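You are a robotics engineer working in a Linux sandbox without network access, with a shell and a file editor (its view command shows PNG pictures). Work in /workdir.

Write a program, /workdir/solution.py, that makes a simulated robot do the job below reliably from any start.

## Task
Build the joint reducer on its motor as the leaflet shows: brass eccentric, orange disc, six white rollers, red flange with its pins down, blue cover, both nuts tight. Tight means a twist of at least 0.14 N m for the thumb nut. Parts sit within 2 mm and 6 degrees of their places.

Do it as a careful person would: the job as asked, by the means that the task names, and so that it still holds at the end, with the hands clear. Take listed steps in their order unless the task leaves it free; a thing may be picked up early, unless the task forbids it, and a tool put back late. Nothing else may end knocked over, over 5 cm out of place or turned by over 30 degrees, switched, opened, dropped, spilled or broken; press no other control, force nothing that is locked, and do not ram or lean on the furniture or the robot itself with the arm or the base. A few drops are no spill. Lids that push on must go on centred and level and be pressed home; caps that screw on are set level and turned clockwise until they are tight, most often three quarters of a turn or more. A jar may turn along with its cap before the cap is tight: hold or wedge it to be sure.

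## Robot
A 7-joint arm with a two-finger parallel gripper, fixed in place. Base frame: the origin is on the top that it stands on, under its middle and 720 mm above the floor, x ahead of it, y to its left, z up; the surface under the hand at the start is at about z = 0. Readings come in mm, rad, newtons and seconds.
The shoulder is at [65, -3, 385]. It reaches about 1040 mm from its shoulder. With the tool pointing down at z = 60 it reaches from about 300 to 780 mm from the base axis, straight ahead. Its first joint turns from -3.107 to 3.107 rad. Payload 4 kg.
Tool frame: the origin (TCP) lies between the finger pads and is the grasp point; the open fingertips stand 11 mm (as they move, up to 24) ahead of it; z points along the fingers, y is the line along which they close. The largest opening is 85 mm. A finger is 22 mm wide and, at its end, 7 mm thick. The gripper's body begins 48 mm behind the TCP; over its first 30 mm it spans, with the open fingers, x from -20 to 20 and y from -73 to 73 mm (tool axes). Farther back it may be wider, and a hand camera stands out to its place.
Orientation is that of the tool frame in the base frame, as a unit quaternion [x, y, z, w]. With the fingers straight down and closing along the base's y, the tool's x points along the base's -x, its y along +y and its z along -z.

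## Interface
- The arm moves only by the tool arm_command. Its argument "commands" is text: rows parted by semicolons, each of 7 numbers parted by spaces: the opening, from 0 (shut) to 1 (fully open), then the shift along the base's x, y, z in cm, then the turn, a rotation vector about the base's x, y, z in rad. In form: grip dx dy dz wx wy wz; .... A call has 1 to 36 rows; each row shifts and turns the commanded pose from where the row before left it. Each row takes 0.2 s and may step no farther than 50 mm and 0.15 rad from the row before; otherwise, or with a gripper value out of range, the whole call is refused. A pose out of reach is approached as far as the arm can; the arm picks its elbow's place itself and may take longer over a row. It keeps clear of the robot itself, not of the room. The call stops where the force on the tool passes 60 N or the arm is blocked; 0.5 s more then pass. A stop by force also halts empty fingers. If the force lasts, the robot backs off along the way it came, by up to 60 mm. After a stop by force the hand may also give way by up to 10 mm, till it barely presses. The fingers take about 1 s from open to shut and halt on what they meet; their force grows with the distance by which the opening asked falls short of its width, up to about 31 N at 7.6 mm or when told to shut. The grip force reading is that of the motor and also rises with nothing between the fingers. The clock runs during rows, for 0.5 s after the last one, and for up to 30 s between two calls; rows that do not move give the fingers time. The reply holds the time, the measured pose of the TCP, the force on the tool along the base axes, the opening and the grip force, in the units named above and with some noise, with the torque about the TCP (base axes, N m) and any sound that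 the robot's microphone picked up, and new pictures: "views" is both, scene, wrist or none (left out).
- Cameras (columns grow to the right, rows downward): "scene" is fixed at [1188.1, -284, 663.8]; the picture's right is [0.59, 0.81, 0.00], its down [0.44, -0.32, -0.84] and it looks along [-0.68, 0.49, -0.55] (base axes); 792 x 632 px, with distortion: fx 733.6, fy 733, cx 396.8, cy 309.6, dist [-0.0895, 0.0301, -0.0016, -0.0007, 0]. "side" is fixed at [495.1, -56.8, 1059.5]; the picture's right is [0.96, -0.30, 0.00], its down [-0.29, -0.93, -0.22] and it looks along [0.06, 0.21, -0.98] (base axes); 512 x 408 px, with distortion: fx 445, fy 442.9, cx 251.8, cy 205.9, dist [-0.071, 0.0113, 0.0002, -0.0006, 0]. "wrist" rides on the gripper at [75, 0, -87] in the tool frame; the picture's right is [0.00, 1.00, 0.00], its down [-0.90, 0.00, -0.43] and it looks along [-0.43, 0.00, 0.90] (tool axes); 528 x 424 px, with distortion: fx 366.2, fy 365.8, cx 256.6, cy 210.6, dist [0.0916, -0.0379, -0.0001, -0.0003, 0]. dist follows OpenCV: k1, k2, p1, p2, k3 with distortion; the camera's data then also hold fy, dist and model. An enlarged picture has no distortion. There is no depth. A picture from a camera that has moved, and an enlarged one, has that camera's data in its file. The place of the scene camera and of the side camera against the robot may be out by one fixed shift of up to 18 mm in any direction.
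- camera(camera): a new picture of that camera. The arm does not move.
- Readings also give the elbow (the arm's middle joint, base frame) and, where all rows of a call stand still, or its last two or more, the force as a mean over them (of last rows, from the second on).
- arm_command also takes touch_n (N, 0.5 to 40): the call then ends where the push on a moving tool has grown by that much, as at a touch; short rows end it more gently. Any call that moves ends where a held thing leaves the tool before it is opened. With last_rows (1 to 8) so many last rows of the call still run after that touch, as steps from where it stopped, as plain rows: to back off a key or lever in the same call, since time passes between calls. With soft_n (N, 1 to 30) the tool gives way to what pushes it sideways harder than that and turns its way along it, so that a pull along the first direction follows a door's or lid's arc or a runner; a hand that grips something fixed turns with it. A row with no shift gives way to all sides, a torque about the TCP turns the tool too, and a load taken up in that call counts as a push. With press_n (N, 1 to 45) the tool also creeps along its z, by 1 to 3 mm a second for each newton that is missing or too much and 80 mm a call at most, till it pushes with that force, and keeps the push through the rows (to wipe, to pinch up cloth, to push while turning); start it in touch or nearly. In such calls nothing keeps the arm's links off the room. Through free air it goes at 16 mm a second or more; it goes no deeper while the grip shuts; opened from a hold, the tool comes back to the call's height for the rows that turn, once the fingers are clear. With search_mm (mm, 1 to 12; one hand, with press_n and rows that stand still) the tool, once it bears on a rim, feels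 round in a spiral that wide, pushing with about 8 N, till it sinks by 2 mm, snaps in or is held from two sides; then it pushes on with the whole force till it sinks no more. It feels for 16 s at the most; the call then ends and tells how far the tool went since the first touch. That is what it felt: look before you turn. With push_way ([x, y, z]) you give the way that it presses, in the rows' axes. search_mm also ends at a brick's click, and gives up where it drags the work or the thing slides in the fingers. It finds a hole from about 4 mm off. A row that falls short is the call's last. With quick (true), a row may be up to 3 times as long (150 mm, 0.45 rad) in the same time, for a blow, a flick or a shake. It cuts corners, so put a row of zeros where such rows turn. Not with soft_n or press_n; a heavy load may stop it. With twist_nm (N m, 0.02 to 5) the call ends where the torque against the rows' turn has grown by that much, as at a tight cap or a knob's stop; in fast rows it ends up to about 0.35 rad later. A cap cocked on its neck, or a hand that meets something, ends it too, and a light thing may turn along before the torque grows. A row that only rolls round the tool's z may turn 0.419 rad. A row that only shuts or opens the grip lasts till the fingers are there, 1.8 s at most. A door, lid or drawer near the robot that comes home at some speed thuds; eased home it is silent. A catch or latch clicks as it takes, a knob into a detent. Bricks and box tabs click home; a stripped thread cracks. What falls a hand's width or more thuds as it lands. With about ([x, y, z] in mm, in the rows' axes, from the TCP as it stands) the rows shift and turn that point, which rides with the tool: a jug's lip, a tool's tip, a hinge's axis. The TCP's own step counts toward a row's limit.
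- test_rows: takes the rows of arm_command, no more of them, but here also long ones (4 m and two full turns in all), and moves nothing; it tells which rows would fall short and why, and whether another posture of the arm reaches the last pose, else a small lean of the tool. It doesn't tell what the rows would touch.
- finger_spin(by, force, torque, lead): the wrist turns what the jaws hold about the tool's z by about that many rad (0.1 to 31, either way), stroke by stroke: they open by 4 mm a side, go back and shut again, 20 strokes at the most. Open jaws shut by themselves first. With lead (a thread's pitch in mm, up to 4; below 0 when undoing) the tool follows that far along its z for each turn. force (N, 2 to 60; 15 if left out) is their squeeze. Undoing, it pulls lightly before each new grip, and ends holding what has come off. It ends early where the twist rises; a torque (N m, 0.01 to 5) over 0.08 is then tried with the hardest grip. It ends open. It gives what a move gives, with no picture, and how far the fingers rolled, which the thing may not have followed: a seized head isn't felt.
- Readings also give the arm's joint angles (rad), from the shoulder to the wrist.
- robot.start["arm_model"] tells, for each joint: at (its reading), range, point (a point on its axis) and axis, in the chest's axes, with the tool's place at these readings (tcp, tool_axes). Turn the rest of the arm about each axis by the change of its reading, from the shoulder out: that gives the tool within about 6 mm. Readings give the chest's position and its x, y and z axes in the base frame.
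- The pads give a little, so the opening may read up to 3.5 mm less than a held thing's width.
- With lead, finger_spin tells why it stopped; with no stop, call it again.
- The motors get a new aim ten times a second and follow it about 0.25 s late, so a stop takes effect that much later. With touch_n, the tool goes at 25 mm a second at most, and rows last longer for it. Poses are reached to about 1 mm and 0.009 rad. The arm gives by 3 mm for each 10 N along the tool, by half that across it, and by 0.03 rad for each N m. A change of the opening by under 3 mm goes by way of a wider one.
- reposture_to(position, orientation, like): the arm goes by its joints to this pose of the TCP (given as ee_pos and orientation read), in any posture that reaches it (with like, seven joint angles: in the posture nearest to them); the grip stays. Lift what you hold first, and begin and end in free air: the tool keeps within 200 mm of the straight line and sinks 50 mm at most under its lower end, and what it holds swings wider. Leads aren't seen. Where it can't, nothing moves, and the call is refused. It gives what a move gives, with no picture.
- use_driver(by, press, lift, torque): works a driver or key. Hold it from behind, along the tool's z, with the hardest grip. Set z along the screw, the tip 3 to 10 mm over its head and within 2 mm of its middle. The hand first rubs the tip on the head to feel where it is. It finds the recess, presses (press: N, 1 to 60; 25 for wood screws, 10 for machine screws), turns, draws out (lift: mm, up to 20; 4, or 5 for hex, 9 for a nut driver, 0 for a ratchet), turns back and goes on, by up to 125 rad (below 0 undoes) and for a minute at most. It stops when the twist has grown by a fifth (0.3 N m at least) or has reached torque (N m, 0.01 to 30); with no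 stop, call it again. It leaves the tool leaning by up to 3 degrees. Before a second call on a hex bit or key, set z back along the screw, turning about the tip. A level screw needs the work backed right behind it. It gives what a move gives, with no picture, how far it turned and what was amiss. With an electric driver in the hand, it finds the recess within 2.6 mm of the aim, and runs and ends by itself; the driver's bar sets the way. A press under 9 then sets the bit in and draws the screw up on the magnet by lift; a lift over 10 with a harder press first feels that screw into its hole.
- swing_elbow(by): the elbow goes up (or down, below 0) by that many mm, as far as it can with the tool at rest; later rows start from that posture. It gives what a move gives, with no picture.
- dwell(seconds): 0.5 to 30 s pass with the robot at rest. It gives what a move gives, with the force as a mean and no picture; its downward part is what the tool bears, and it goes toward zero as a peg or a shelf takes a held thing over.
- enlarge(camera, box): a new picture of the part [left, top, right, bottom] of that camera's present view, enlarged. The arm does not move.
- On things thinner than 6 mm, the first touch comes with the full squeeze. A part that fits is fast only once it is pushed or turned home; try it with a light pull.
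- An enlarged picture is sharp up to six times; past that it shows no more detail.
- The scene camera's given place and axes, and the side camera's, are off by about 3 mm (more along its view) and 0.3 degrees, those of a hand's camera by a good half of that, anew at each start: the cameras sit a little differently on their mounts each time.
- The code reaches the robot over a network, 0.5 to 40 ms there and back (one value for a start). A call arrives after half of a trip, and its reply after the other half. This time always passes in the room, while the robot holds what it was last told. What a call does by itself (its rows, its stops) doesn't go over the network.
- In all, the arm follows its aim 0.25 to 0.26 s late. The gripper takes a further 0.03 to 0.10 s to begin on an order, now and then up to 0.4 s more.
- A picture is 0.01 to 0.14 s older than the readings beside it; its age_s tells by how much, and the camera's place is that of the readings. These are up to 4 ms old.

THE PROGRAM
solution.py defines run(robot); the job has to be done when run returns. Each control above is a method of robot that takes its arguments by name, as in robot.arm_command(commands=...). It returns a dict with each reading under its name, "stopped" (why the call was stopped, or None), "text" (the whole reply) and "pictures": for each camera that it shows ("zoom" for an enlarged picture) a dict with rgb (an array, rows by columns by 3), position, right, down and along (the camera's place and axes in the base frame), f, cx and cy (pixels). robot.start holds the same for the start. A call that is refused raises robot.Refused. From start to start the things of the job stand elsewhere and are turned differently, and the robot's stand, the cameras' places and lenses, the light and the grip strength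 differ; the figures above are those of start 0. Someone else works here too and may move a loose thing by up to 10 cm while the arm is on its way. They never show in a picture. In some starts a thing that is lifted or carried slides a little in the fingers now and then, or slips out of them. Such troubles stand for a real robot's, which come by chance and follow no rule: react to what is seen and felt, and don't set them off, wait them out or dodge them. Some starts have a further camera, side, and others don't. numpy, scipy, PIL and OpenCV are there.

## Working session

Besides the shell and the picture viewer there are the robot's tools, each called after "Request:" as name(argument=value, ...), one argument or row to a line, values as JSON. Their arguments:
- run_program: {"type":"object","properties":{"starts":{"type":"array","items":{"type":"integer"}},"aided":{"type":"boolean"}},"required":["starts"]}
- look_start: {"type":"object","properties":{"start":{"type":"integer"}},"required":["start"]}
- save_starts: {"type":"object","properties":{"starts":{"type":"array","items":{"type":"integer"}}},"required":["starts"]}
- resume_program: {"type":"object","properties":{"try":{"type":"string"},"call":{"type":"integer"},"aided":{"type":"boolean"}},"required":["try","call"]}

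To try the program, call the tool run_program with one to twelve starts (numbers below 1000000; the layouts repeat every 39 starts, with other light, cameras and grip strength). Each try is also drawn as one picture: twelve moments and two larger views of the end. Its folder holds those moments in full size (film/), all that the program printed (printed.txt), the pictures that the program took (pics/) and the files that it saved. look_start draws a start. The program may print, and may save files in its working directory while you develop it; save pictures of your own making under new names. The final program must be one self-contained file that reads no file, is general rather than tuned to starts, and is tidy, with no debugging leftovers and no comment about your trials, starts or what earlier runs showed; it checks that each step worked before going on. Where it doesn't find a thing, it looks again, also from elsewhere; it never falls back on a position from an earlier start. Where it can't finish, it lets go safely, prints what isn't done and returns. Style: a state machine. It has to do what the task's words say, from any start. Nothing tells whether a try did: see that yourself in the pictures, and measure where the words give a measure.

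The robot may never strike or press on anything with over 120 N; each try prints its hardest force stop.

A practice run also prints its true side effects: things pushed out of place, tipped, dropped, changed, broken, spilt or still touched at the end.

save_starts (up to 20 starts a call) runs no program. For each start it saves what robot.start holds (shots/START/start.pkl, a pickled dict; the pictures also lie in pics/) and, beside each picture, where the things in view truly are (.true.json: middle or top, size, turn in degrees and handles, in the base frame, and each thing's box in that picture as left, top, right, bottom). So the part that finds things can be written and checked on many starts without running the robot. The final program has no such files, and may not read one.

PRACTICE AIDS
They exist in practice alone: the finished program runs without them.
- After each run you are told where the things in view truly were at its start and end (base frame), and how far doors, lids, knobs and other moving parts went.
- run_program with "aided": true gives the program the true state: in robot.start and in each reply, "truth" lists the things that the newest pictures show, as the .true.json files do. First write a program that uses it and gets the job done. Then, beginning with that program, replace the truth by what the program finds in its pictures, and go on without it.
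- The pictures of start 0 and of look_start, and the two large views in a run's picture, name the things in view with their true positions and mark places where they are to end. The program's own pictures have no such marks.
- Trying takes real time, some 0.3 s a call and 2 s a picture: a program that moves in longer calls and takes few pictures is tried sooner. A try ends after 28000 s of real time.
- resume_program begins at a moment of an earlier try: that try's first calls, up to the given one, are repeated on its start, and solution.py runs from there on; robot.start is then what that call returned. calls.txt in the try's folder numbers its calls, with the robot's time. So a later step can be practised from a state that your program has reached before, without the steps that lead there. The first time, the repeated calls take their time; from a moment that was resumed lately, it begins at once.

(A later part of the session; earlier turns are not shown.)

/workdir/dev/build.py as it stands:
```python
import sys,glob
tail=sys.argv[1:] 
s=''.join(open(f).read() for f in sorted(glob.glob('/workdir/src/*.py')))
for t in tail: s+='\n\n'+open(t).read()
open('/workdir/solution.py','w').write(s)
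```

View /workdir/my/a.png

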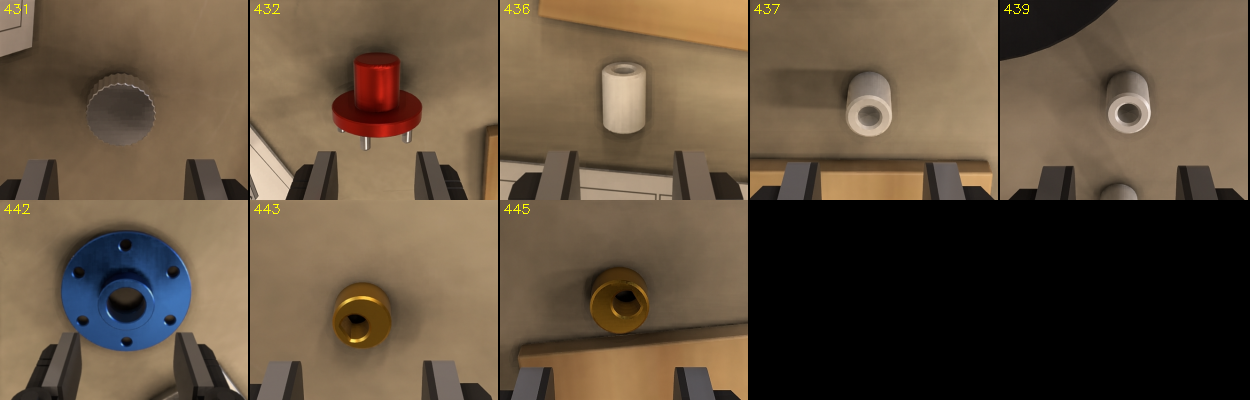

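Request:
run_program(
  starts=[449,450,451,452,453,454,455,456],
  aided=true,
)

```text
start 449: the program ran to its end; ended at 969 s after 462 calls; force stops 0; side effects: none; picture: runs/043_start449/film.png
truly, at the start (base frame, mm): brass eccentric middle [640.0, -184.0, 6.0], turned -117.0 degrees; lobed disc middle [493.0, -164.0, 22.0], turned -6.0 degrees; ring roller middle [392.0, 41.0, 10.0], turned -139.0 degrees; ring roller middle [435.0, 123.0, 10.0], turned 150.0 degrees; ring roller middle [205.0, 140.0, 10.0], turned -30.0 degrees; ring roller middle [315.0, -173.0, 10.0], turned 37.0 degrees; ring roller middle [241.0, -152.0, 10.0], turned 11.0 degrees; ring roller middle [555.0, 19.0, 10.0], turned 37.0 degrees; output flange middle [472.0, 37.0, 20.0], turned -176.0 degrees; reducer cover middle [697.0, -246.0, 9.0], turned 131.0 degrees; thumb nut middle [353.0, 234.0, 13.0], turned -125.0 degrees; thumb nut middle [146.0, 132.0, 13.0], turned -100.0 degrees; reducer leaflet middle [591.0, 221.0, 133.0], turned -45.0 degrees; disc holder middle [483.0, -194.0, 11.0], turned -21.0 degrees; peg holder middle [301.0, 74.0, 8.0], turned -45.0 degrees
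truly, at the end (base frame, mm): brass eccentric middle [412.0, -51.0, 78.0], turned -43.0 degrees; lobed disc middle [412.0, -53.0, 77.0], turned 99.0 degrees; ring roller middle [387.0, -26.0, 82.0], turned 132.0 degrees; ring roller middle [442.0, -41.0, 82.0], turned 180.0 degrees; ring roller middle [419.0, -18.0, 82.0], turned 59.0 degrees; ring roller middle [378.0, -58.0, 82.0], turned 66.0 degrees; ring roller middle [402.0, -81.0, 82.0], turned -31.0 degrees; ring roller middle [434.0, -73.0, 82.0], turned 22.0 degrees; output flange middle [410.0, -50.0, 95.0], turned 27.0 degrees; reducer cover middle [410.0, -49.0, 101.0], turned -165.0 degrees; thumb nut middle [387.0, -26.0, 111.0], turned -30.0 degrees; thumb nut middle [433.0, -73.0, 111.0], turned 158.0 degrees; disc holder middle [483.0, -194.0, 11.0], turned -21.0 degrees; reducer leaflet middle [591.0, 221.0, 133.0], turned -45.0 degrees; peg holder middle [301.0, 74.0, 8.0], turned -45.0 degrees
The reducer is built.
calls 462 cpu 56

start 450: the program ran to its end; ended at 1084 s after 537 calls; force stops 0; side effects: none; picture: runs/043_start450/film.png
truly, at the start (base frame, mm): brass eccentric middle [539.0, 110.0, 6.0], turned 33.0 degrees; lobed disc middle [643.0, 260.0, 22.0], turned 1.0 degrees; ring roller middle [212.0, 230.0, 10.0], turned 66.0 degrees; ring roller middle [417.0, 310.0, 10.0], turned 144.0 degrees; ring roller middle [382.0, 103.0, 10.0], turned -44.0 degrees; ring roller middle [455.0, 315.0, 10.0], turned -164.0 degrees; ring roller middle [348.0, 36.0, 10.0], turned 170.0 degrees; ring roller middle [457.0, 282.0, 10.0], turned -177.0 degrees; output flange middle [527.0, 310.0, 20.0], turned 101.0 degrees; reducer cover middle [760.0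, 380.0, 9.0], turned -61.0 degrees; thumb nut middle [457.0, 359.0, 13.0], turned 16.0 degrees; thumb nut middle [604.0, 353.0, 13.0], turned 124.0 degrees
truly, at the end (base frame, mm): brass eccentric middle [478.0, 205.0, 78.0], turned -1.0 degrees; lobed disc middle [477.0, 204.0, 77.0], turned 72.0 degrees; ring roller middle [458.0, 234.0, 82.0], turned 50.0 degrees; ring roller middle [508.0, 205.0, 82.0], turned 173.0 degrees; ring roller middle [459.0, 177.0, 82.0], turned -178.0 degrees; ring roller middle [491.0, 177.0, 82.0], turned -59.0 degrees; ring roller middle [492.0, 234.0, 82.0], turned 50.0 degrees; ring roller middle [442.0, 205.0, 82.0], turned 4.0 degrees; output flange middle [475.0, 205.0, 95.0], turned 0.0 degrees; reducer cover middle [475.0, 205.0, 101.0], turned 180.0 degrees; thumb nut middle [442.0, 205.0, 111.0], turned -18.0 degrees; thumb nut middle [508.0, 205.0, 111.0], turned 89.0 degrees; disc holder middle [637.0, 229.0, 11.0], turned -14.0 degrees; peg holder middle [310.0, 215.0, 8.0], turned 0.0 degrees; reducer leaflet middle [453.0, 506.0, 133.0], turned -5.0 degrees
The reducer is built.
calls 537 cpu 54

start 451: the program ran to its end; ended at 1196 s after 609 calls; force stops 0; side effects: none; picture: runs/043_start451/film.png
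truly, at the start (base frame, mm): brass eccentric middle [578.0, 78.0, 6.0], turned 147.0 degrees; lobed disc middle [856.0, 281.0, 22.0], turned 18.0 degrees; ring roller middle [771.0, 183.0, 10.0], turned -69.0 degrees; ring roller middle [632.0, 324.0, 10.0], turned -122.0 degrees; ring roller middle [805.0, 62.0, 10.0], turned -32.0 degrees; ring roller middle [544.0, 269.0, 10.0], turned 51.0 degrees; ring roller middle [384.0, 237.0, 10.0], turned 173.0 degrees; ring roller middle [787.0, 236.0, 10.0], turned 58.0 degrees; output flange middle [696.0, 49.0, 20.0], turned -50.0 degrees; reducer cover middle [714.0, 335.0, 9.0], turned 172.0 degrees; thumb nut middle [587.0, 281.0, 13.0], turned 74.0 degrees; thumb nut middle [583.0, 347.0, 13.0], turned 122.0 degrees; plug-in relay middle [295.0, 260.0, 17.0], turned 6.0 degrees; power connector middle [345.0, 190.0, 11.0], turned -5.0 degrees; motor connector middle [290.0, 175.0, 11.0], turned 3.0 degrees; mainboard leaflet middle [145.0, 529.0, 133.0], turned 0.0 degrees
truly, at the end (base frame, mm): brass eccentric middle [677.0, 205.0, 78.0], turned 1.0 degrees; lobed disc middle [675.0, 205.0, 77.0], turned 0.0 degrees; ring roller middle [659.0, 176.0, 82.0], turned -159.0 degrees; ring roller middle [708.0, 205.0, 82.0], turned -138.0 degrees; ring roller middle [692.0, 233.0, 82.0], turned 120.0 degrees; ring roller middle [642.0, 205.0, 82.0], turned -55.0 degrees; ring roller middle [658.0, 233.0, 82.0], turned -78.0 degrees; ring roller middle [691.0, 176.0, 82.0], turned -46.0 degrees; output flange middle [675.0, 205.0, 95.0], turned -144.0 degrees; reducer cover middle [675.0, 205.0, 101.0], turned 61.0 degrees; thumb nut middle [642.0, 205.0, 111.0], turned -75.0 degrees; thumb nut middle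 [708.0, 205.0, 111.0], turned 73.0 degrees; peg holder middle [496.0, 137.0, 8.0], turned -15.0 degrees; disc holder middle [859.0, 249.0, 11.0], turned 3.0 degrees; reducer leaflet middle [687.0, 509.0, 133.0], turned 2.0 degrees
The reducer is built.
calls 609 cpu 72 10:pick:rs did not get the nut 10:inspect:nut where one was seen

start 452: the program ran to its end; ended at 1034 s after 537 calls; force stops 0; side effects: none; picture: runs/043_start452/film.png
truly, at the start (base frame, mm): brass eccentric middle [790.0, 301.0, 6.0], turned 151.0 degrees; lobed disc middle [699.0, 323.0, 22.0], turned 12.0 degrees; ring roller middle [612.0, 297.0, 10.0], turned 79.0 degrees; ring roller middle [413.0, 371.0, 10.0], turned 27.0 degrees; ring roller middle [487.0, 396.0, 10.0], turned 166.0 degrees; ring roller middle [524.0, 396.0, 10.0], turned -58.0 degrees; ring roller middle [293.0, 375.0, 10.0], turned 85.0 degrees; ring roller middle [516.0, 327.0, 7.0], turned 7.0 degrees; output flange middle [727.0, 402.0, 20.0], turned -91.0 degrees; reducer cover middle [645.0, 115.0, 9.0], turned 136.0 degrees; thumb nut middle [324.0, 446.0, 13.0], turned 118.0 degrees; thumb nut middle [333.0, 148.0, 13.0], turned -163.0 degrees; peg holder middle [360.0, 265.0, 8.0], turned 0.0 degrees; power connector middle [195.0, 240.0, 11.0], turned -5.0 degrees; motor connector middle [140.0, 225.0, 11.0], turned 3.0 degrees; plug-in relay middle [145.0, 310.0, 17.0], turned 6.0 degrees
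truly, at the end (base frame, mm): brass eccentric middle [528.0, 255.0, 78.0], turned 0.0 degrees; lobed disc middle [526.0, 255.0, 77.0], turned 0.0 degrees; ring roller middle [492.0, 255.0, 82.0], turned -25.0 degrees; ring roller middle [508.0, 283.0, 82.0], turned 133.0 degrees; ring roller middle [542.0, 226.0, 82.0], turned 167.0 degrees; ring roller middle [508.0, 227.0, 82.0], turned -177.0 degrees; ring roller middle [558.0, 255.0, 82.0], turned 86.0 degrees; ring roller middle [541.0, 283.0, 82.0], turned -55.0 degrees; output flange middle [525.0, 255.0, 95.0], turned -144.0 degrees; reducer cover middle [525.0, 255.0, 101.0], turned 120.0 degrees; thumb nut middle [558.0, 255.0, 111.0], turned 84.0 degrees; thumb nut middle [492.0, 255.0, 111.0], turned 146.0 degrees; disc holder middle [699.0, 291.0, 11.0], turned -3.0 degrees; reducer leaflet middle [592.0, 560.0, 133.0], turned -1.0 degrees; peg holder middle [360.0, 265.0, 8.0], turned 0.0 degrees
The reducer is built.
calls 537 cpu 71 7:inspect:ler where one was seen

start 453: the program ran to its end; ended at 977 s after 476 calls; force stops 0; side effects: none; picture: runs/043_start453/film.png
truly, at the start (base frame, mm): brass eccentric middle [512.0, -272.0, 6.0], turned -99.0 degrees; lobed disc middle [642.0, -281.0, 22.0], turned -47.0 degrees; ring roller middle [395.0, -279.0, 10.0], turned 101.0 degrees; ring roller middle [406.0, -48.0, 19.0], turned 93.0 degrees; ring roller middle [570.0, -91.0, 10.0], turned 0.0 degrees; ring roller middle [298.0, -212.0, 10.0], turned -88.0 degrees; ring roller middle [548.0, -377.0, 10.0], turned 11.0 degrees; ring roller middle [612.0, -118.0, 10.0], turned -52.0 degrees; output flange middle [655.0, -161.0, 20.0], turned 11.0 degrees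; reducer cover middle [752.0, -365.0, 9.0], turned -45.0 degrees; thumb nut middle [551.0, -29.0, 13.0], turned -167.0 degrees; thumb nut middle [213.0, -94.0, 13.0], turned 92.0 degrees; disc holder middle [615.0, -297.0, 11.0], turned -62.0 degrees
truly, at the end (base frame, mm): brass eccentric middle [483.0, -193.0, 78.0], turned -43.0 degrees; lobed disc middle [481.0, -193.0, 77.0], turned 27.0 degrees; ring roller middle [457.0, -167.0, 82.0], turned -64.0 degrees; ring roller middle [513.0, -183.0, 82.0], turned 17.0 degrees; ring roller middle [472.0, -223.0, 82.0], turned -104.0 degrees; ring roller middle [449.0, -199.0, 82.0], turned 94.0 degrees; ring roller middle [490.0, -159.0, 82.0], turned -18.0 degrees; ring roller middle [504.0, -214.0, 82.0], turned -82.0 degrees; output flange middle [481.0, -191.0, 95.0], turned -117.0 degrees; reducer cover middle [481.0, -191.0, 101.0], turned -105.0 degrees; thumb nut middle [457.0, -168.0, 111.0], turned 121.0 degrees; thumb nut middle [504.0, -214.0, 111.0], turned 1.0 degrees; disc holder middle [615.0, -297.0, 11.0], turned -62.0 degrees; peg holder middle [371.0, -67.0, 8.0], turned -45.0 degrees; reducer leaflet middle [687.0, 32.0, 133.0], turned -43.0 degrees
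The reducer is built.
calls 476 cpu 56

start 454: the program ran to its end; ended at 1103 s after 545 calls; force stops 0; side effects: none; picture: runs/043_start454/film.png
truly, at the start (base frame, mm): brass eccentric middle [417.0, 148.0, 9.0], turned 4.0 degrees; lobed disc middle [741.0, 339.0, 22.0], turned 21.0 degrees; ring roller middle [595.0, 391.0, 10.0], turned 67.0 degrees; ring roller middle [281.0, 132.0, 10.0], turned 65.0 degrees; ring roller middle [656.0, 349.0, 10.0], turned -160.0 degrees; ring roller middle [410.0, 259.0, 19.0], turned -172.0 degrees; ring roller middle [427.0, 106.0, 10.0], turned 113.0 degrees; ring roller middle [283.0, 344.0, 10.0], turned -75.0 degrees; output flange middle [768.0, 95.0, 20.0], turned -96.0 degrees; reducer cover middle [928.0, 406.0, 9.0], turned 124.0 degrees; thumb nut middle [626.0, 244.0, 21.0], turned -180.0 degrees; thumb nut middle [545.0, 151.0, 13.0], turned 27.0 degrees; peg holder middle [421.0, 234.0, 8.0], turned 4.0 degrees; power connector middle [245.0, 240.0, 11.0], turned -5.0 degrees; reducer leaflet middle [586.0, 565.0, 133.0], turned -3.0 degrees; plug-in relay middle [195.0, 310.0, 17.0], turned 6.0 degrees
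truly, at the end (base frame, mm): brass eccentric middle [578.0, 255.0, 78.0], turned 1.0 degrees; lobed disc middle [576.0, 255.0, 77.0], turned 0.0 degrees; ring roller middle [591.0, 226.0, 82.0], turned -8.0 degrees; ring roller middle [558.0, 284.0, 82.0], turned 94.0 degrees; ring roller middle [559.0, 226.0, 82.0], turned 95.0 degrees; ring roller middle [542.0, 255.0, 82.0], turned -171.0 degrees; ring roller middle [608.0, 255.0, 82.0], turned 97.0 degrees; ring roller middle [592.0, 284.0, 82.0], turned -180.0 degrees; output flange middle [576.0, 255.0, 95.0], turned -144.0 degrees; reducer cover middle [575.0, 255.0, 101.0], turned -179.0 degrees; thumb nut middle [608.0, 255.0, 111.0], turned 140.0 degrees; thumb nut middle [542.0, 255.0, 111.0], turned -26.0 degrees; disc holder middle [746.0, 308.0, 11.0], turned 6.0 degrees; peg holder middle [421.0, 234.0, 8.0], turned 4.0 degrees; reducer leaflet middle [586.0, 565.0, 133.0], turned -3.0 degrees
The reducer is built.
calls 545 cpu 72 4:pick:the roller has moved 4:inspect:ler where one was seen

start 455: the program ran to its end; ended at 945 s after 462 calls; force stops 0; side effects: none; picture: runs/043_start455/film.png
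truly, at the start (base frame, mm): brass eccentric middle [825.0, 235.0, 12.0], turned 24.0 degrees; lobed disc middle [665.0, 307.0, 22.0], turned 16.0 degrees; ring roller middle [541.0, 379.0, 10.0], turned -51.0 degrees; ring roller middle [219.0, 316.0, 10.0], turned -178.0 degrees; ring roller middle [589.0, 159.0, 10.0], turned 13.0 degrees; ring roller middle [392.0, 371.0, 10.0], turned 50.0 degrees; ring roller middle [398.0, 414.0, 10.0], turned 78.0 degrees; ring roller middle [623.0, 399.0, 10.0], turned -123.0 degrees; output flange middle [707.0, 133.0, 20.0], turned -4.0 degrees; reducer cover middle [823.0, 270.0, 9.0], turned 21.0 degrees; thumb nut middle [505.0, 133.0, 13.0], turned -31.0 degrees; thumb nut middle [471.0, 404.0, 13.0], turned -166.0 degrees
truly, at the end (base frame, mm): brass eccentric middle [528.0, 255.0, 78.0], turned 2.0 degrees; lobed disc middle [527.0, 254.0, 77.0], turned 72.0 degrees; ring roller middle [492.0, 255.0, 82.0], turned -158.0 degrees; ring roller middle [508.0, 284.0, 82.0], turned -72.0 degrees; ring roller middle [508.0, 226.0, 82.0], turned -167.0 degrees; ring roller middle [558.0, 255.0, 82.0], turned -179.0 degrees; ring roller middle [542.0, 284.0, 82.0], turned -13.0 degrees; ring roller middle [542.0, 227.0, 82.0], turned -168.0 degrees; output flange middle [526.0, 255.0, 95.0], turned -71.0 degrees; reducer cover middle [525.0, 255.0, 101.0], turned -120.0 degrees; thumb nut middle [492.0, 255.0, 111.0], turned -82.0 degrees; thumb nut middle [558.0, 255.0, 111.0], turned 154.0 degrees; disc holder middle [667.0, 275.0, 11.0], turned 1.0 degrees; peg holder middle [360.0, 265.0, 8.0], turned 0.0 degrees; reducer leaflet middle [506.0, 555.0, 133.0], turned -5.0 degrees
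The reducer is built.
calls 462 cpu 56 5:carry:ped out of the fingers 5:verify:ler is not on its seat

start 456: the program ran to its end; ended at 1014 s after 510 calls; force stops 0; side effects: none; picture: runs/043_start456/film.png
truly, at the start (base frame, mm): brass eccentric middle [431.0, 206.0, 6.0], turned -175.0 degrees; lobed disc middle [332.0, -117.0, 22.0], turned -110.0 degrees; ring roller middle [477.0, 0.0, 10.0], turned -39.0 degrees; ring roller middle [585.0, 173.0, 10.0], turned -106.0 degrees; ring roller middle [529.0, -11.0, 10.0], turned -118.0 degrees; ring roller middle [407.0, 56.0, 18.0], turned 10.0 degrees; ring roller middle [354.0, 148.0, 10.0], turned -53.0 degrees; ring roller middle [250.0, 242.0, 10.0], turned -148.0 degrees; output flange middle [158.0, -136.0, 20.0], turned 112.0 degrees; reducer cover middle [216.0, -240.0, 9.0], turned -43.0 degrees; thumb nut middle [248.0, 113.0, 13.0], turned 73.0 degrees; thumb nut middle [634.0, 103.0, 13.0], turned -144.0 degrees; peg holder middle [498.0, 124.0, 8.0], turned -135.0 degrees; power connector middle [597.0, 258.0, 11.0], turned -140.0 degrees; plug-in relay middle [682.0, 244.0, 17.0], turned -129.0 degrees; motor connector middle [626.0, 308.0, 11.0], turned -132.0 degrees
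truly, at the end (base frame, mm): brass eccentric middle [373.0, 12.0, 78.0], turned -135.0 degrees; lobed disc middle [371.0, 12.0, 77.0], turned 9.0 degrees; ring roller middle [343.0, 23.0, 82.0], turned 7.0 degrees; ring roller middle [383.0, -17.0, 82.0], turned -137.0 degrees; ring roller middle [352.0, -9.0, 82.0], turned 138.0 degrees; ring roller middle [398.0, 38.0, 82.0], turned 87.0 degrees; ring roller middle [366.0, 47.0, 82.0], turned 22.0 degrees; ring roller middle [407.0, 5.0, 82.0], turned 76.0 degrees; output flange middle [374.0, 14.0, 95.0], turned 154.0 degrees; reducer cover middle [375.0, 14.0, 101.0], turned -136.0 degrees; thumb nut middle [398.0, 38.0, 111.0], turned 73.0 degrees; thumb nut middle [351.0, -9.0, 111.0], turned -109.0 degrees; reducer leaflet middle [549.0, -195.0, 133.0], turned -133.0 degrees; peg holder middle [498.0, 124.0, 8.0], turned -135.0 degrees; disc holder middle [305.0, -100.0, 11.0], turned -125.0 degrees; power connector middle [597.0, 258.0, 11.0], turned -140.0 degrees
The reducer is built.
calls 510 cpu 59
```

```bash
cd /workdir && python3 dev/build.py && cp solution.py my/solution_044.py && rm -rf my/src_bak_044 && cp -r src my/src_bak_044 && wc -l solution.py && grep -nE "print\(|open\(|pickle|truth|json|log\(\*|import |TODO|debug|trial|sleep" solution.py; python3 - <<'E'
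import ast,re
s=open('/workdir/solution.py').read(); t=ast.parse(s)
names=[n.name for n in ast.walk(t) if isinstance(n,(ast.FunctionDef,ast.ClassDef))]
names+=[x.id for n in t.body if isinstance(n,ast.Assign) for tg in n.targets for x in ast.walk(tg) if isinstance(x,ast.Name)]
print('unused:',[n for n in set(names) if len(re.findall(r'\b'+n+r'\b',s))<2 and not n.startswith('__')])
print('longest line',max(map(len,s.splitlines())))
E
grep -n "#" solution.py
```

```text
1916 solution.py
5:from contextlib import suppress
6:from dataclasses import dataclass, field, replace
7:from functools import cached_property, lru_cache
8:from itertools import cycle, islice, product
10:import cv2
11:import numpy as np
12:from scipy import ndimage, optimize
13:from scipy.spatial.transform import Rotation
1916:    print("Not done: " + ", ".join(undone) if undone else "The reducer is built.")
unused: []
longest line 142
31:# ---------------------------------------------------------------- geometry
119:# ---------------------------------------------------------------- arm
275:# ---------------------------------------------------------------- shapes
487:# The motor's frame lies on the bench under its shaft, with x along the two studs, toward the shaft's flat.
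501:# A part's frame lies at its middle, with z up as it is to be fitted.
522:# A leaflet's frame lies at the middle of its lower edge; the space behind it counts as taken.
560:# ---------------------------------------------------------------- fitting shapes to pictures
750:# ---------------------------------------------------------------- finding things in pictures
1090:# ---------------------------------------------------------------- the bench, and moving over it
1273:# ---------------------------------------------------------------- planning grasps
1489:# ---------------------------------------------------------------- the job
1531:    # Finding things
1674:    # Handling a part
1870:    # Troubles and endings
```

Request:
run_program(
  starts=[457,458,459,460,461,462,463,464],
)

```text
start 457: the program ran to its end; ended at 1330 s after 679 calls; force stops 0; side effects: none; picture: runs/044_start457/film.png
truly, at the start (base frame, mm): brass eccentric middle [278.0, 429.0, 6.0], turned -1.0 degrees; lobed disc middle [392.0, 625.0, 22.0], turned 69.0 degrees; ring roller middle [249.0, 300.0, 10.0], turned -157.0 degrees; ring roller middle [344.0, 477.0, 10.0], turned 25.0 degrees; ring roller middle [109.0, 299.0, 10.0], turned 95.0 degrees; ring roller middle [216.0, 669.0, 10.0], turned 170.0 degrees; ring roller middle [303.0, 391.0, 10.0], turned 81.0 degrees; ring roller middle [318.0, 673.0, 10.0], turned -85.0 degrees; output flange middle [539.0, 623.0, 20.0], turned -2.0 degrees; reducer cover middle [443.0, 793.0, 9.0], turned 111.0 degrees; thumb nut middle [202.0, 480.0, 13.0], turned 33.0 degrees; thumb nut middle [86.0, 340.0, 13.0], turned -93.0 degrees; peg holder middle [138.0, 442.0, 8.0], turned 45.0 degrees; power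 connector middle [39.0, 308.0, 11.0], turned 40.0 degrees; plug-in relay middle [-46.0, 322.0, 17.0], turned 51.0 degrees; reducer leaflet middle [33.0, 715.0, 133.0], turned 46.0 degrees
truly, at the end (base frame, mm): brass eccentric middle [263.0, 553.0, 78.0], turned 45.0 degrees; lobed disc middle [262.0, 552.0, 77.0], turned 45.0 degrees; ring roller middle [253.0, 583.0, 82.0], turned 179.0 degrees; ring roller middle [238.0, 528.0, 82.0], turned -50.0 degrees; ring roller middle [229.0, 560.0, 82.0], turned 127.0 degrees; ring roller middle [285.0, 575.0, 82.0], turned 110.0 degrees; ring roller middle [270.0, 519.0, 82.0], turned 19.0 degrees; ring roller middle [294.0, 543.0, 82.0], turned 96.0 degrees; output flange middle [262.0, 552.0, 95.0], turned 117.0 degrees; reducer cover middle [262.0, 552.0, 101.0], turned -134.0 degrees; thumb nut middle [238.0, 528.0, 111.0], turned -11.0 degrees; thumb nut middle [285.0, 575.0, 111.0], turned 31.0 degrees; disc holder middle [419.0, 608.0, 11.0], turned 54.0 degrees; reducer leaflet middle [33.0, 715.0, 133.0], turned 46.0 degrees; peg holder middle [138.0, 442.0, 8.0], turned 45.0 degrees
The reducer is built.

start 458: the program ran to its end; ended at 1025 s after 473 calls; force stops 0; side effects: none; picture: runs/044_start458/film.png
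truly, at the start (base frame, mm): brass eccentric middle [473.0, -4.0, 6.0], turned -115.0 degrees; lobed disc middle [551.0, -222.0, 22.0], turned -14.0 degrees; ring roller middle [580.0, 26.0, 10.0], turned 50.0 degrees; ring roller middle [440.0, 69.0, 19.0], turned 6.0 degrees; ring roller middle [564.0, -45.0, 10.0], turned -180.0 degrees; ring roller middle [329.0, -198.0, 10.0], turned 98.0 degrees; ring roller middle [602.0, -130.0, 10.0], turned -101.0 degrees; ring roller middle [442.0, 157.0, 19.0], turned -46.0 degrees; output flange middle [401.0, -216.0, 20.0], turned 37.0 degrees; reducer cover middle [790.0, -234.0, 9.0], turned -173.0 degrees; thumb nut middle [326.0, -1.0, 13.0], turned -34.0 degrees; thumb nut middle [397.0, -117.0, 13.0], turned -151.0 degrees; reducer leaflet middle [709.0, 94.0, 133.0], turned -45.0 degrees; disc holder middle [538.0, -250.0, 11.0], turned -29.0 degrees; peg holder middle [422.0, 84.0, 8.0], turned -61.0 degrees
truly, at the end (base frame, mm): brass eccentric middle [483.0, -122.0, 78.0], turned -45.0 degrees; lobed disc middle [483.0, -124.0, 77.0], turned 99.0 degrees; ring roller middle [504.0, -144.0, 82.0], turned 20.0 degrees; ring roller middle [513.0, -112.0, 82.0], turned -143.0 degrees; ring roller middle [458.0, -97.0, 82.0], turned -149.0 degrees; ring roller middle [449.0, -129.0, 82.0], turned -54.0 degrees; ring roller middle [472.0, -153.0, 82.0], turned -132.0 degrees; ring roller middle [490.0, -88.0, 82.0], turned -75.0 degrees; output flange middle [481.0, -120.0, 95.0], turned -117.0 degrees; reducer cover middle [481.0, -121.0, 101.0], turned 75.0 degrees; thumb nut middle [504.0, -144.0, 111.0], turned -130.0 degrees; thumb nut middle [457.0, -97.0, 111.0], turned -135.0 degrees; disc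 holder middle [538.0, -250.0, 11.0], turned -29.0 degrees; reducer leaflet middle [709.0, 94.0, 133.0], turned -45.0 degrees; peg holder middle [422.0, 84.0, 8.0], turned -61.0 degrees
The reducer is built.

start 459: the program ran to its end; ended at 1122 s after 560 calls; force stops 0; side effects: none; picture: runs/044_start459/film.png
truly, at the start (base frame, mm): brass eccentric middle [376.0, 757.0, 6.0], turned -30.0 degrees; lobed disc middle [350.0, 652.0, 22.0], turned 63.0 degrees; ring roller middle [28.0, 390.0, 10.0], turned -83.0 degrees; ring roller middle [161.0, 415.0, 7.0], turned 148.0 degrees; ring roller middle [-4.0, 432.0, 10.0], turned -106.0 degrees; ring roller middle [156.0, 224.0, 7.0], turned 147.0 degrees; ring roller middle [173.0, 439.0, 10.0], turned 47.0 degrees; ring roller middle [224.0, 656.0, 10.0], turned -53.0 degrees; output flange middle [300.0, 453.0, 20.0], turned -53.0 degrees; reducer cover middle [318.0, 835.0, 9.0], turned 167.0 degrees; thumb nut middle [-17.0, 362.0, 13.0], turned 58.0 degrees; thumb nut middle [121.0, 548.0, 13.0], turned -69.0 degrees; mainboard leaflet middle [-377.0, 370.0, 133.0], turned 45.0 degrees; plug-in relay middle [-81.0, 286.0, 17.0], turned 51.0 degrees; reducer leaflet middle [-14.0, 690.0, 133.0], turned 40.0 degrees; power connector middle [4.0, 272.0, 11.0], turned 40.0 degrees
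truly, at the end (base frame, mm): brass eccentric middle [228.0, 518.0, 78.0], turned 46.0 degrees; lobed disc middle [227.0, 517.0, 77.0], turned 45.0 degrees; ring roller middle [258.0, 508.0, 82.0], turned 82.0 degrees; ring roller middle [218.0, 548.0, 82.0], turned 113.0 degrees; ring roller middle [250.0, 540.0, 82.0], turned -153.0 degrees; ring roller middle [194.0, 525.0, 82.0], turned -95.0 degrees; ring roller middle [203.0, 493.0, 82.0], turned -57.0 degrees; ring roller middle [235.0, 485.0, 82.0], turned -127.0 degrees; output flange middle [226.0, 516.0, 95.0], turned -171.0 degrees; reducer cover middle [226.0, 517.0, 101.0], turned 105.0 degrees; thumb nut middle [250.0, 540.0, 111.0], turned 50.0 degrees; thumb nut middle [203.0, 493.0, 111.0], turned -53.0 degrees; disc holder middle [374.0, 633.0, 11.0], turned 48.0 degrees; reducer leaflet middle [-14.0, 690.0, 133.0], turned 40.0 degrees; peg holder middle [158.0, 320.0, 8.0], turned 57.0 degrees
The reducer is built.

start 460: the program ran to its end; ended at 1021 s after 485 calls; force stops 0; side effects: none; picture: runs/044_start460/film.png
truly, at the start (base frame, mm): brass eccentric middle [897.0, 214.0, 6.0], turned 28.0 degrees; lobed disc middle [741.0, 266.0, 22.0], turned 38.0 degrees; ring roller middle [325.0, 253.0, 10.0], turned -16.0 degrees; ring roller middle [448.0, 364.0, 10.0], turned -95.0 degrees; ring roller middle [642.0, 246.0, 7.0], turned -112.0 degrees; ring roller middle [577.0, 342.0, 10.0], turned -96.0 degrees; ring roller middle [304.0, 138.0, 10.0], turned 171.0 degrees; ring roller middle [575.0, 430.0, 10.0], turned 93.0 degrees; output flange middle [514.0, 176.0, 20.0], turned -91.0 degrees; reducer cover middle [545.0, 76.0, 9.0], turned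 129.0 degrees; thumb nut middle [650.0, 405.0, 13.0], turned -148.0 degrees; thumb nut middle [389.0, 424.0, 13.0], turned 99.0 degrees; peg holder middle [410.0, 265.0, 8.0], turned 0.0 degrees
truly, at the end (base frame, mm): brass eccentric middle [578.0, 255.0, 78.0], turned -2.0 degrees; lobed disc middle [579.0, 254.0, 77.0], turned 144.0 degrees; ring roller middle [608.0, 255.0, 82.0], turned -32.0 degrees; ring roller middle [559.0, 227.0, 82.0], turned -33.0 degrees; ring roller middle [558.0, 284.0, 82.0], turned 5.0 degrees; ring roller middle [542.0, 255.0, 82.0], turned -65.0 degrees; ring roller middle [592.0, 284.0, 82.0], turned -158.0 degrees; ring roller middle [592.0, 226.0, 82.0], turned 17.0 degrees; output flange middle [575.0, 255.0, 95.0], turned 144.0 degrees; reducer cover middle [574.0, 255.0, 101.0], turned 120.0 degrees; thumb nut middle [542.0, 255.0, 111.0], turned 177.0 degrees; thumb nut middle [608.0, 255.0, 111.0], turned 58.0 degrees; disc holder middle [755.0, 238.0, 11.0], turned 23.0 degrees; peg holder middle [410.0, 265.0, 8.0], turned 0.0 degrees; reducer leaflet middle [603.0, 577.0, 133.0], turned 0.0 degrees
The reducer is built.

start 461: the program ran to its end; ended at 1141 s after 583 calls; force stops 0; side effects: none; picture: runs/044_start461/film.png
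truly, at the start (base frame, mm): brass eccentric middle [793.0, 133.0, 6.0], turned -159.0 degrees; lobed disc middle [690.0, 268.0, 22.0], turned 24.0 degrees; ring roller middle [504.0, 164.0, 10.0], turned -127.0 degrees; ring roller middle [426.0, 366.0, 10.0], turned -147.0 degrees; ring roller middle [562.0, 392.0, 10.0], turned -6.0 degrees; ring roller middle [609.0, 282.0, 7.0], turned -88.0 degrees; ring roller middle [621.0, 247.0, 10.0], turned -173.0 degrees; ring roller middle [452.0, 292.0, 7.0], turned 84.0 degrees; output flange middle [574.0, 155.0, 20.0], turned -71.0 degrees; reducer cover middle [834.0, 262.0, 9.0], turned 34.0 degrees; thumb nut middle [393.0, 147.0, 13.0], turned 4.0 degrees; thumb nut middle [303.0, 83.0, 13.0], turned -10.0 degrees
truly, at the end (base frame, mm): brass eccentric middle [527.0, 255.0, 78.0], turned 0.0 degrees; lobed disc middle [527.0, 254.0, 77.0], turned 72.0 degrees; ring roller middle [492.0, 255.0, 82.0], turned 98.0 degrees; ring roller middle [558.0, 255.0, 82.0], turned -161.0 degrees; ring roller middle [542.0, 227.0, 82.0], turned 129.0 degrees; ring roller middle [541.0, 284.0, 82.0], turned -26.0 degrees; ring roller middle [508.0, 226.0, 82.0], turned -37.0 degrees; ring roller middle [509.0, 284.0, 82.0], turned 1.0 degrees; output flange middle [525.0, 255.0, 95.0], turned 144.0 degrees; reducer cover middle [525.0, 255.0, 101.0], turned 120.0 degrees; thumb nut middle [492.0, 255.0, 111.0], turned -19.0 degrees; thumb nut middle [558.0, 255.0, 111.0], turned -65.0 degrees; disc holder middle [696.0, 237.0, 11.0], turned 9.0 degrees; reducer leaflet middle [595.0, 544.0, 133.0], turned -2.0 degrees; peg holder middle [360.0, 265.0, 8.0], turned 0.0 degrees
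The reducer is built.

start 462: the program ran to its end; ended at 1169 s after 600 calls; force stops 0; side effects: none; picture: runs/044_start462/film.png
truly, at the start (base frame, mm): brass eccentric middle [296.0, 537.0, 9.0], turned -70.0 degrees; lobed disc middle [277.0, 656.0, 22.0], turned 53.0 degrees; ring roller middle [-21.0, 478.0, 10.0], turned 58.0 degrees; ring roller middle [32.0, 405.0, 19.0], turned 73.0 degrees; ring roller middle [32.0, 227.0, 10.0], turned -60.0 degrees; ring roller middle [167.0, 316.0, 10.0], turned -1.0 degrees; ring roller middle [17.0, 345.0, 10.0], turned 92.0 degrees; ring roller middle [227.0, 752.0, 10.0], turned 159.0 degrees; output flange middle [465.0, 609.0, 20.0], turned -98.0 degrees; reducer cover middle [391.0, 707.0, 9.0], turned -99.0 degrees; thumb nut middle [291.0, 443.0, 13.0], turned 155.0 degrees; thumb nut middle [253.0, 356.0, 13.0], turned 15.0 degrees; peg holder middle [103.0, 407.0, 8.0], turned 45.0 degrees; reducer leaflet middle [-33.0, 657.0, 133.0], turned 44.0 degrees; power connector middle [4.0, 272.0, 11.0], turned 40.0 degrees; plug-in relay middle [-81.0, 286.0, 17.0], turned 51.0 degrees
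truly, at the end (base frame, mm): brass eccentric middle [228.0, 518.0, 78.0], turned 46.0 degrees; lobed disc middle [228.0, 520.0, 77.0], turned -99.0 degrees; ring roller middle [250.0, 540.0, 82.0], turned 118.0 degrees; ring roller middle [235.0, 484.0, 82.0], turned -168.0 degrees; ring roller middle [194.0, 524.0, 82.0], turned -43.0 degrees; ring roller middle [203.0, 492.0, 82.0], turned 9.0 degrees; ring roller middle [218.0, 548.0, 82.0], turned -115.0 degrees; ring roller middle [258.0, 507.0, 82.0], turned 128.0 degrees; output flange middle [227.0, 516.0, 95.0], turned -170.0 degrees; reducer cover middle [227.0, 516.0, 101.0], turned -135.0 degrees; thumb nut middle [203.0, 493.0, 111.0], turned 79.0 degrees; thumb nut middle [250.0, 540.0, 111.0], turned 62.0 degrees; disc holder middle [298.0, 632.0, 11.0], turned 38.0 degrees; peg holder middle [103.0, 407.0, 8.0], turned 45.0 degrees; reducer leaflet middle [-33.0, 657.0, 133.0], turned 44.0 degrees
The reducer is built.

start 463: the program ran to its end; ended at 1005 s after 517 calls; force stops 0; side effects: none; picture: runs/044_start463/film.png
truly, at the start (base frame, mm): brass eccentric middle [417.0, 317.0, 6.0], turned 152.0 degrees; lobed disc middle [299.0, 133.0, 22.0], turned -83.0 degrees; ring roller middle [241.0, 453.0, 19.0], turned 54.0 degrees; ring roller middle [232.0, 560.0, 10.0], turned -69.0 degrees; ring roller middle [324.0, 403.0, 19.0], turned 164.0 degrees; ring roller middle [51.0, 275.0, 10.0], turned -132.0 degrees; ring roller middle [157.0, 312.0, 10.0], turned 146.0 degrees; ring roller middle [359.0, 207.0, 10.0], turned -70.0 degrees; output flange middle [409.0, 111.0, 20.0], turned -73.0 degrees; reducer cover middle [362.0, -37.0, 9.0],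 turned 143.0 degrees; thumb nut middle [380.0, 263.0, 13.0], turned 137.0 degrees; thumb nut middle [259.0, 509.0, 22.0], turned 76.0 degrees; reducer leaflet middle [571.0, 308.0, 133.0], turned -90.0 degrees; disc holder middle [267.0, 136.0, 11.0], turned -98.0 degrees; peg holder middle [306.0, 454.0, 8.0], turned -95.0 degrees
truly, at the end (base frame, mm): brass eccentric middle [255.0, 273.0, 78.0], turned -90.0 degrees; lobed disc middle [254.0, 273.0, 77.0], turned -19.0 degrees; ring roller middle [283.0, 258.0, 82.0], turned 10.0 degrees; ring roller middle [283.0, 292.0, 82.0], turned 66.0 degrees; ring roller middle [227.0, 292.0, 82.0], turned -151.0 degrees; ring roller middle [255.0, 242.0, 82.0], turned -56.0 degrees; ring roller middle [255.0, 308.0, 82.0], turned -168.0 degrees; ring roller middle [227.0, 259.0, 82.0], turned -71.0 degrees; output flange middle [255.0, 274.0, 95.0], turned -18.0 degrees; reducer cover middle [255.0, 275.0, 101.0], turned -91.0 degrees; thumb nut middle [255.0, 308.0, 111.0], turned -131.0 degrees; thumb nut middle [255.0, 242.0, 111.0], turned -157.0 degrees; reducer leaflet middle [571.0, 308.0, 133.0], turned -90.0 degrees; peg holder middle [306.0, 454.0, 8.0], turned -95.0 degrees; disc holder middle [267.0, 136.0, 11.0], turned -98.0 degrees; power connector middle [240.0, 605.0, 11.0], turned -95.0 degrees
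The reducer is built.

start 464: the program ran to its end; ended at 1024 s after 491 calls; force stops 0; side effects: none; picture: runs/044_start464/film.png
truly, at the start (base frame, mm): brass eccentric middle [525.0, -79.0, 6.0], turned -16.0 degrees; lobed disc middle [703.0, -221.0, 22.0], turned -25.0 degrees; ring roller middle [390.0, 48.0, 10.0], turned 162.0 degrees; ring roller middle [667.0, -102.0, 10.0], turned -112.0 degrees; ring roller middle [317.0, -264.0, 10.0], turned -99.0 degrees; ring roller middle [550.0, -314.0, 10.0], turned -54.0 degrees; ring roller middle [625.0, -46.0, 10.0], turned -93.0 degrees; ring roller middle [299.0, -55.0, 10.0], turned -74.0 degrees; output flange middle [514.0, -359.0, 20.0], turned 108.0 degrees; reducer cover middle [783.0, -332.0, 9.0], turned 71.0 degrees; thumb nut middle [476.0, -242.0, 13.0], turned 119.0 degrees; thumb nut middle [299.0, -219.0, 13.0], turned -125.0 degrees
truly, at the end (base frame, mm): brass eccentric middle [553.0, -193.0, 78.0], turned -43.0 degrees; lobed disc middle [552.0, -194.0, 77.0], turned 27.0 degrees; ring roller middle [584.0, -182.0, 82.0], turned -156.0 degrees; ring roller middle [520.0, -200.0, 82.0], turned -81.0 degrees; ring roller middle [575.0, -215.0, 82.0], turned -157.0 degrees; ring roller middle [528.0, -168.0, 82.0], turned -129.0 degrees; ring roller middle [543.0, -223.0, 82.0], turned 163.0 degrees; ring roller middle [560.0, -159.0, 82.0], turned -150.0 degrees; output flange middle [551.0, -191.0, 95.0], turned -45.0 degrees; reducer cover middle [551.0, -191.0, 101.0], turned -105.0 degrees; thumb nut middle [528.0, -168.0, 111.0], turned 50.0 degrees; thumb nut middle [575.0, -214.0, 111.0], turned 140.0 degrees; disc holder middle [684.0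, -247.0, 11.0], turned -40.0 degrees; peg holder middle [442.0, -67.0, 8.0], turned -45.0 degrees; reducer leaflet middle [775.0, 28.0, 133.0], turned -41.0 degrees
The reducer is built.
```

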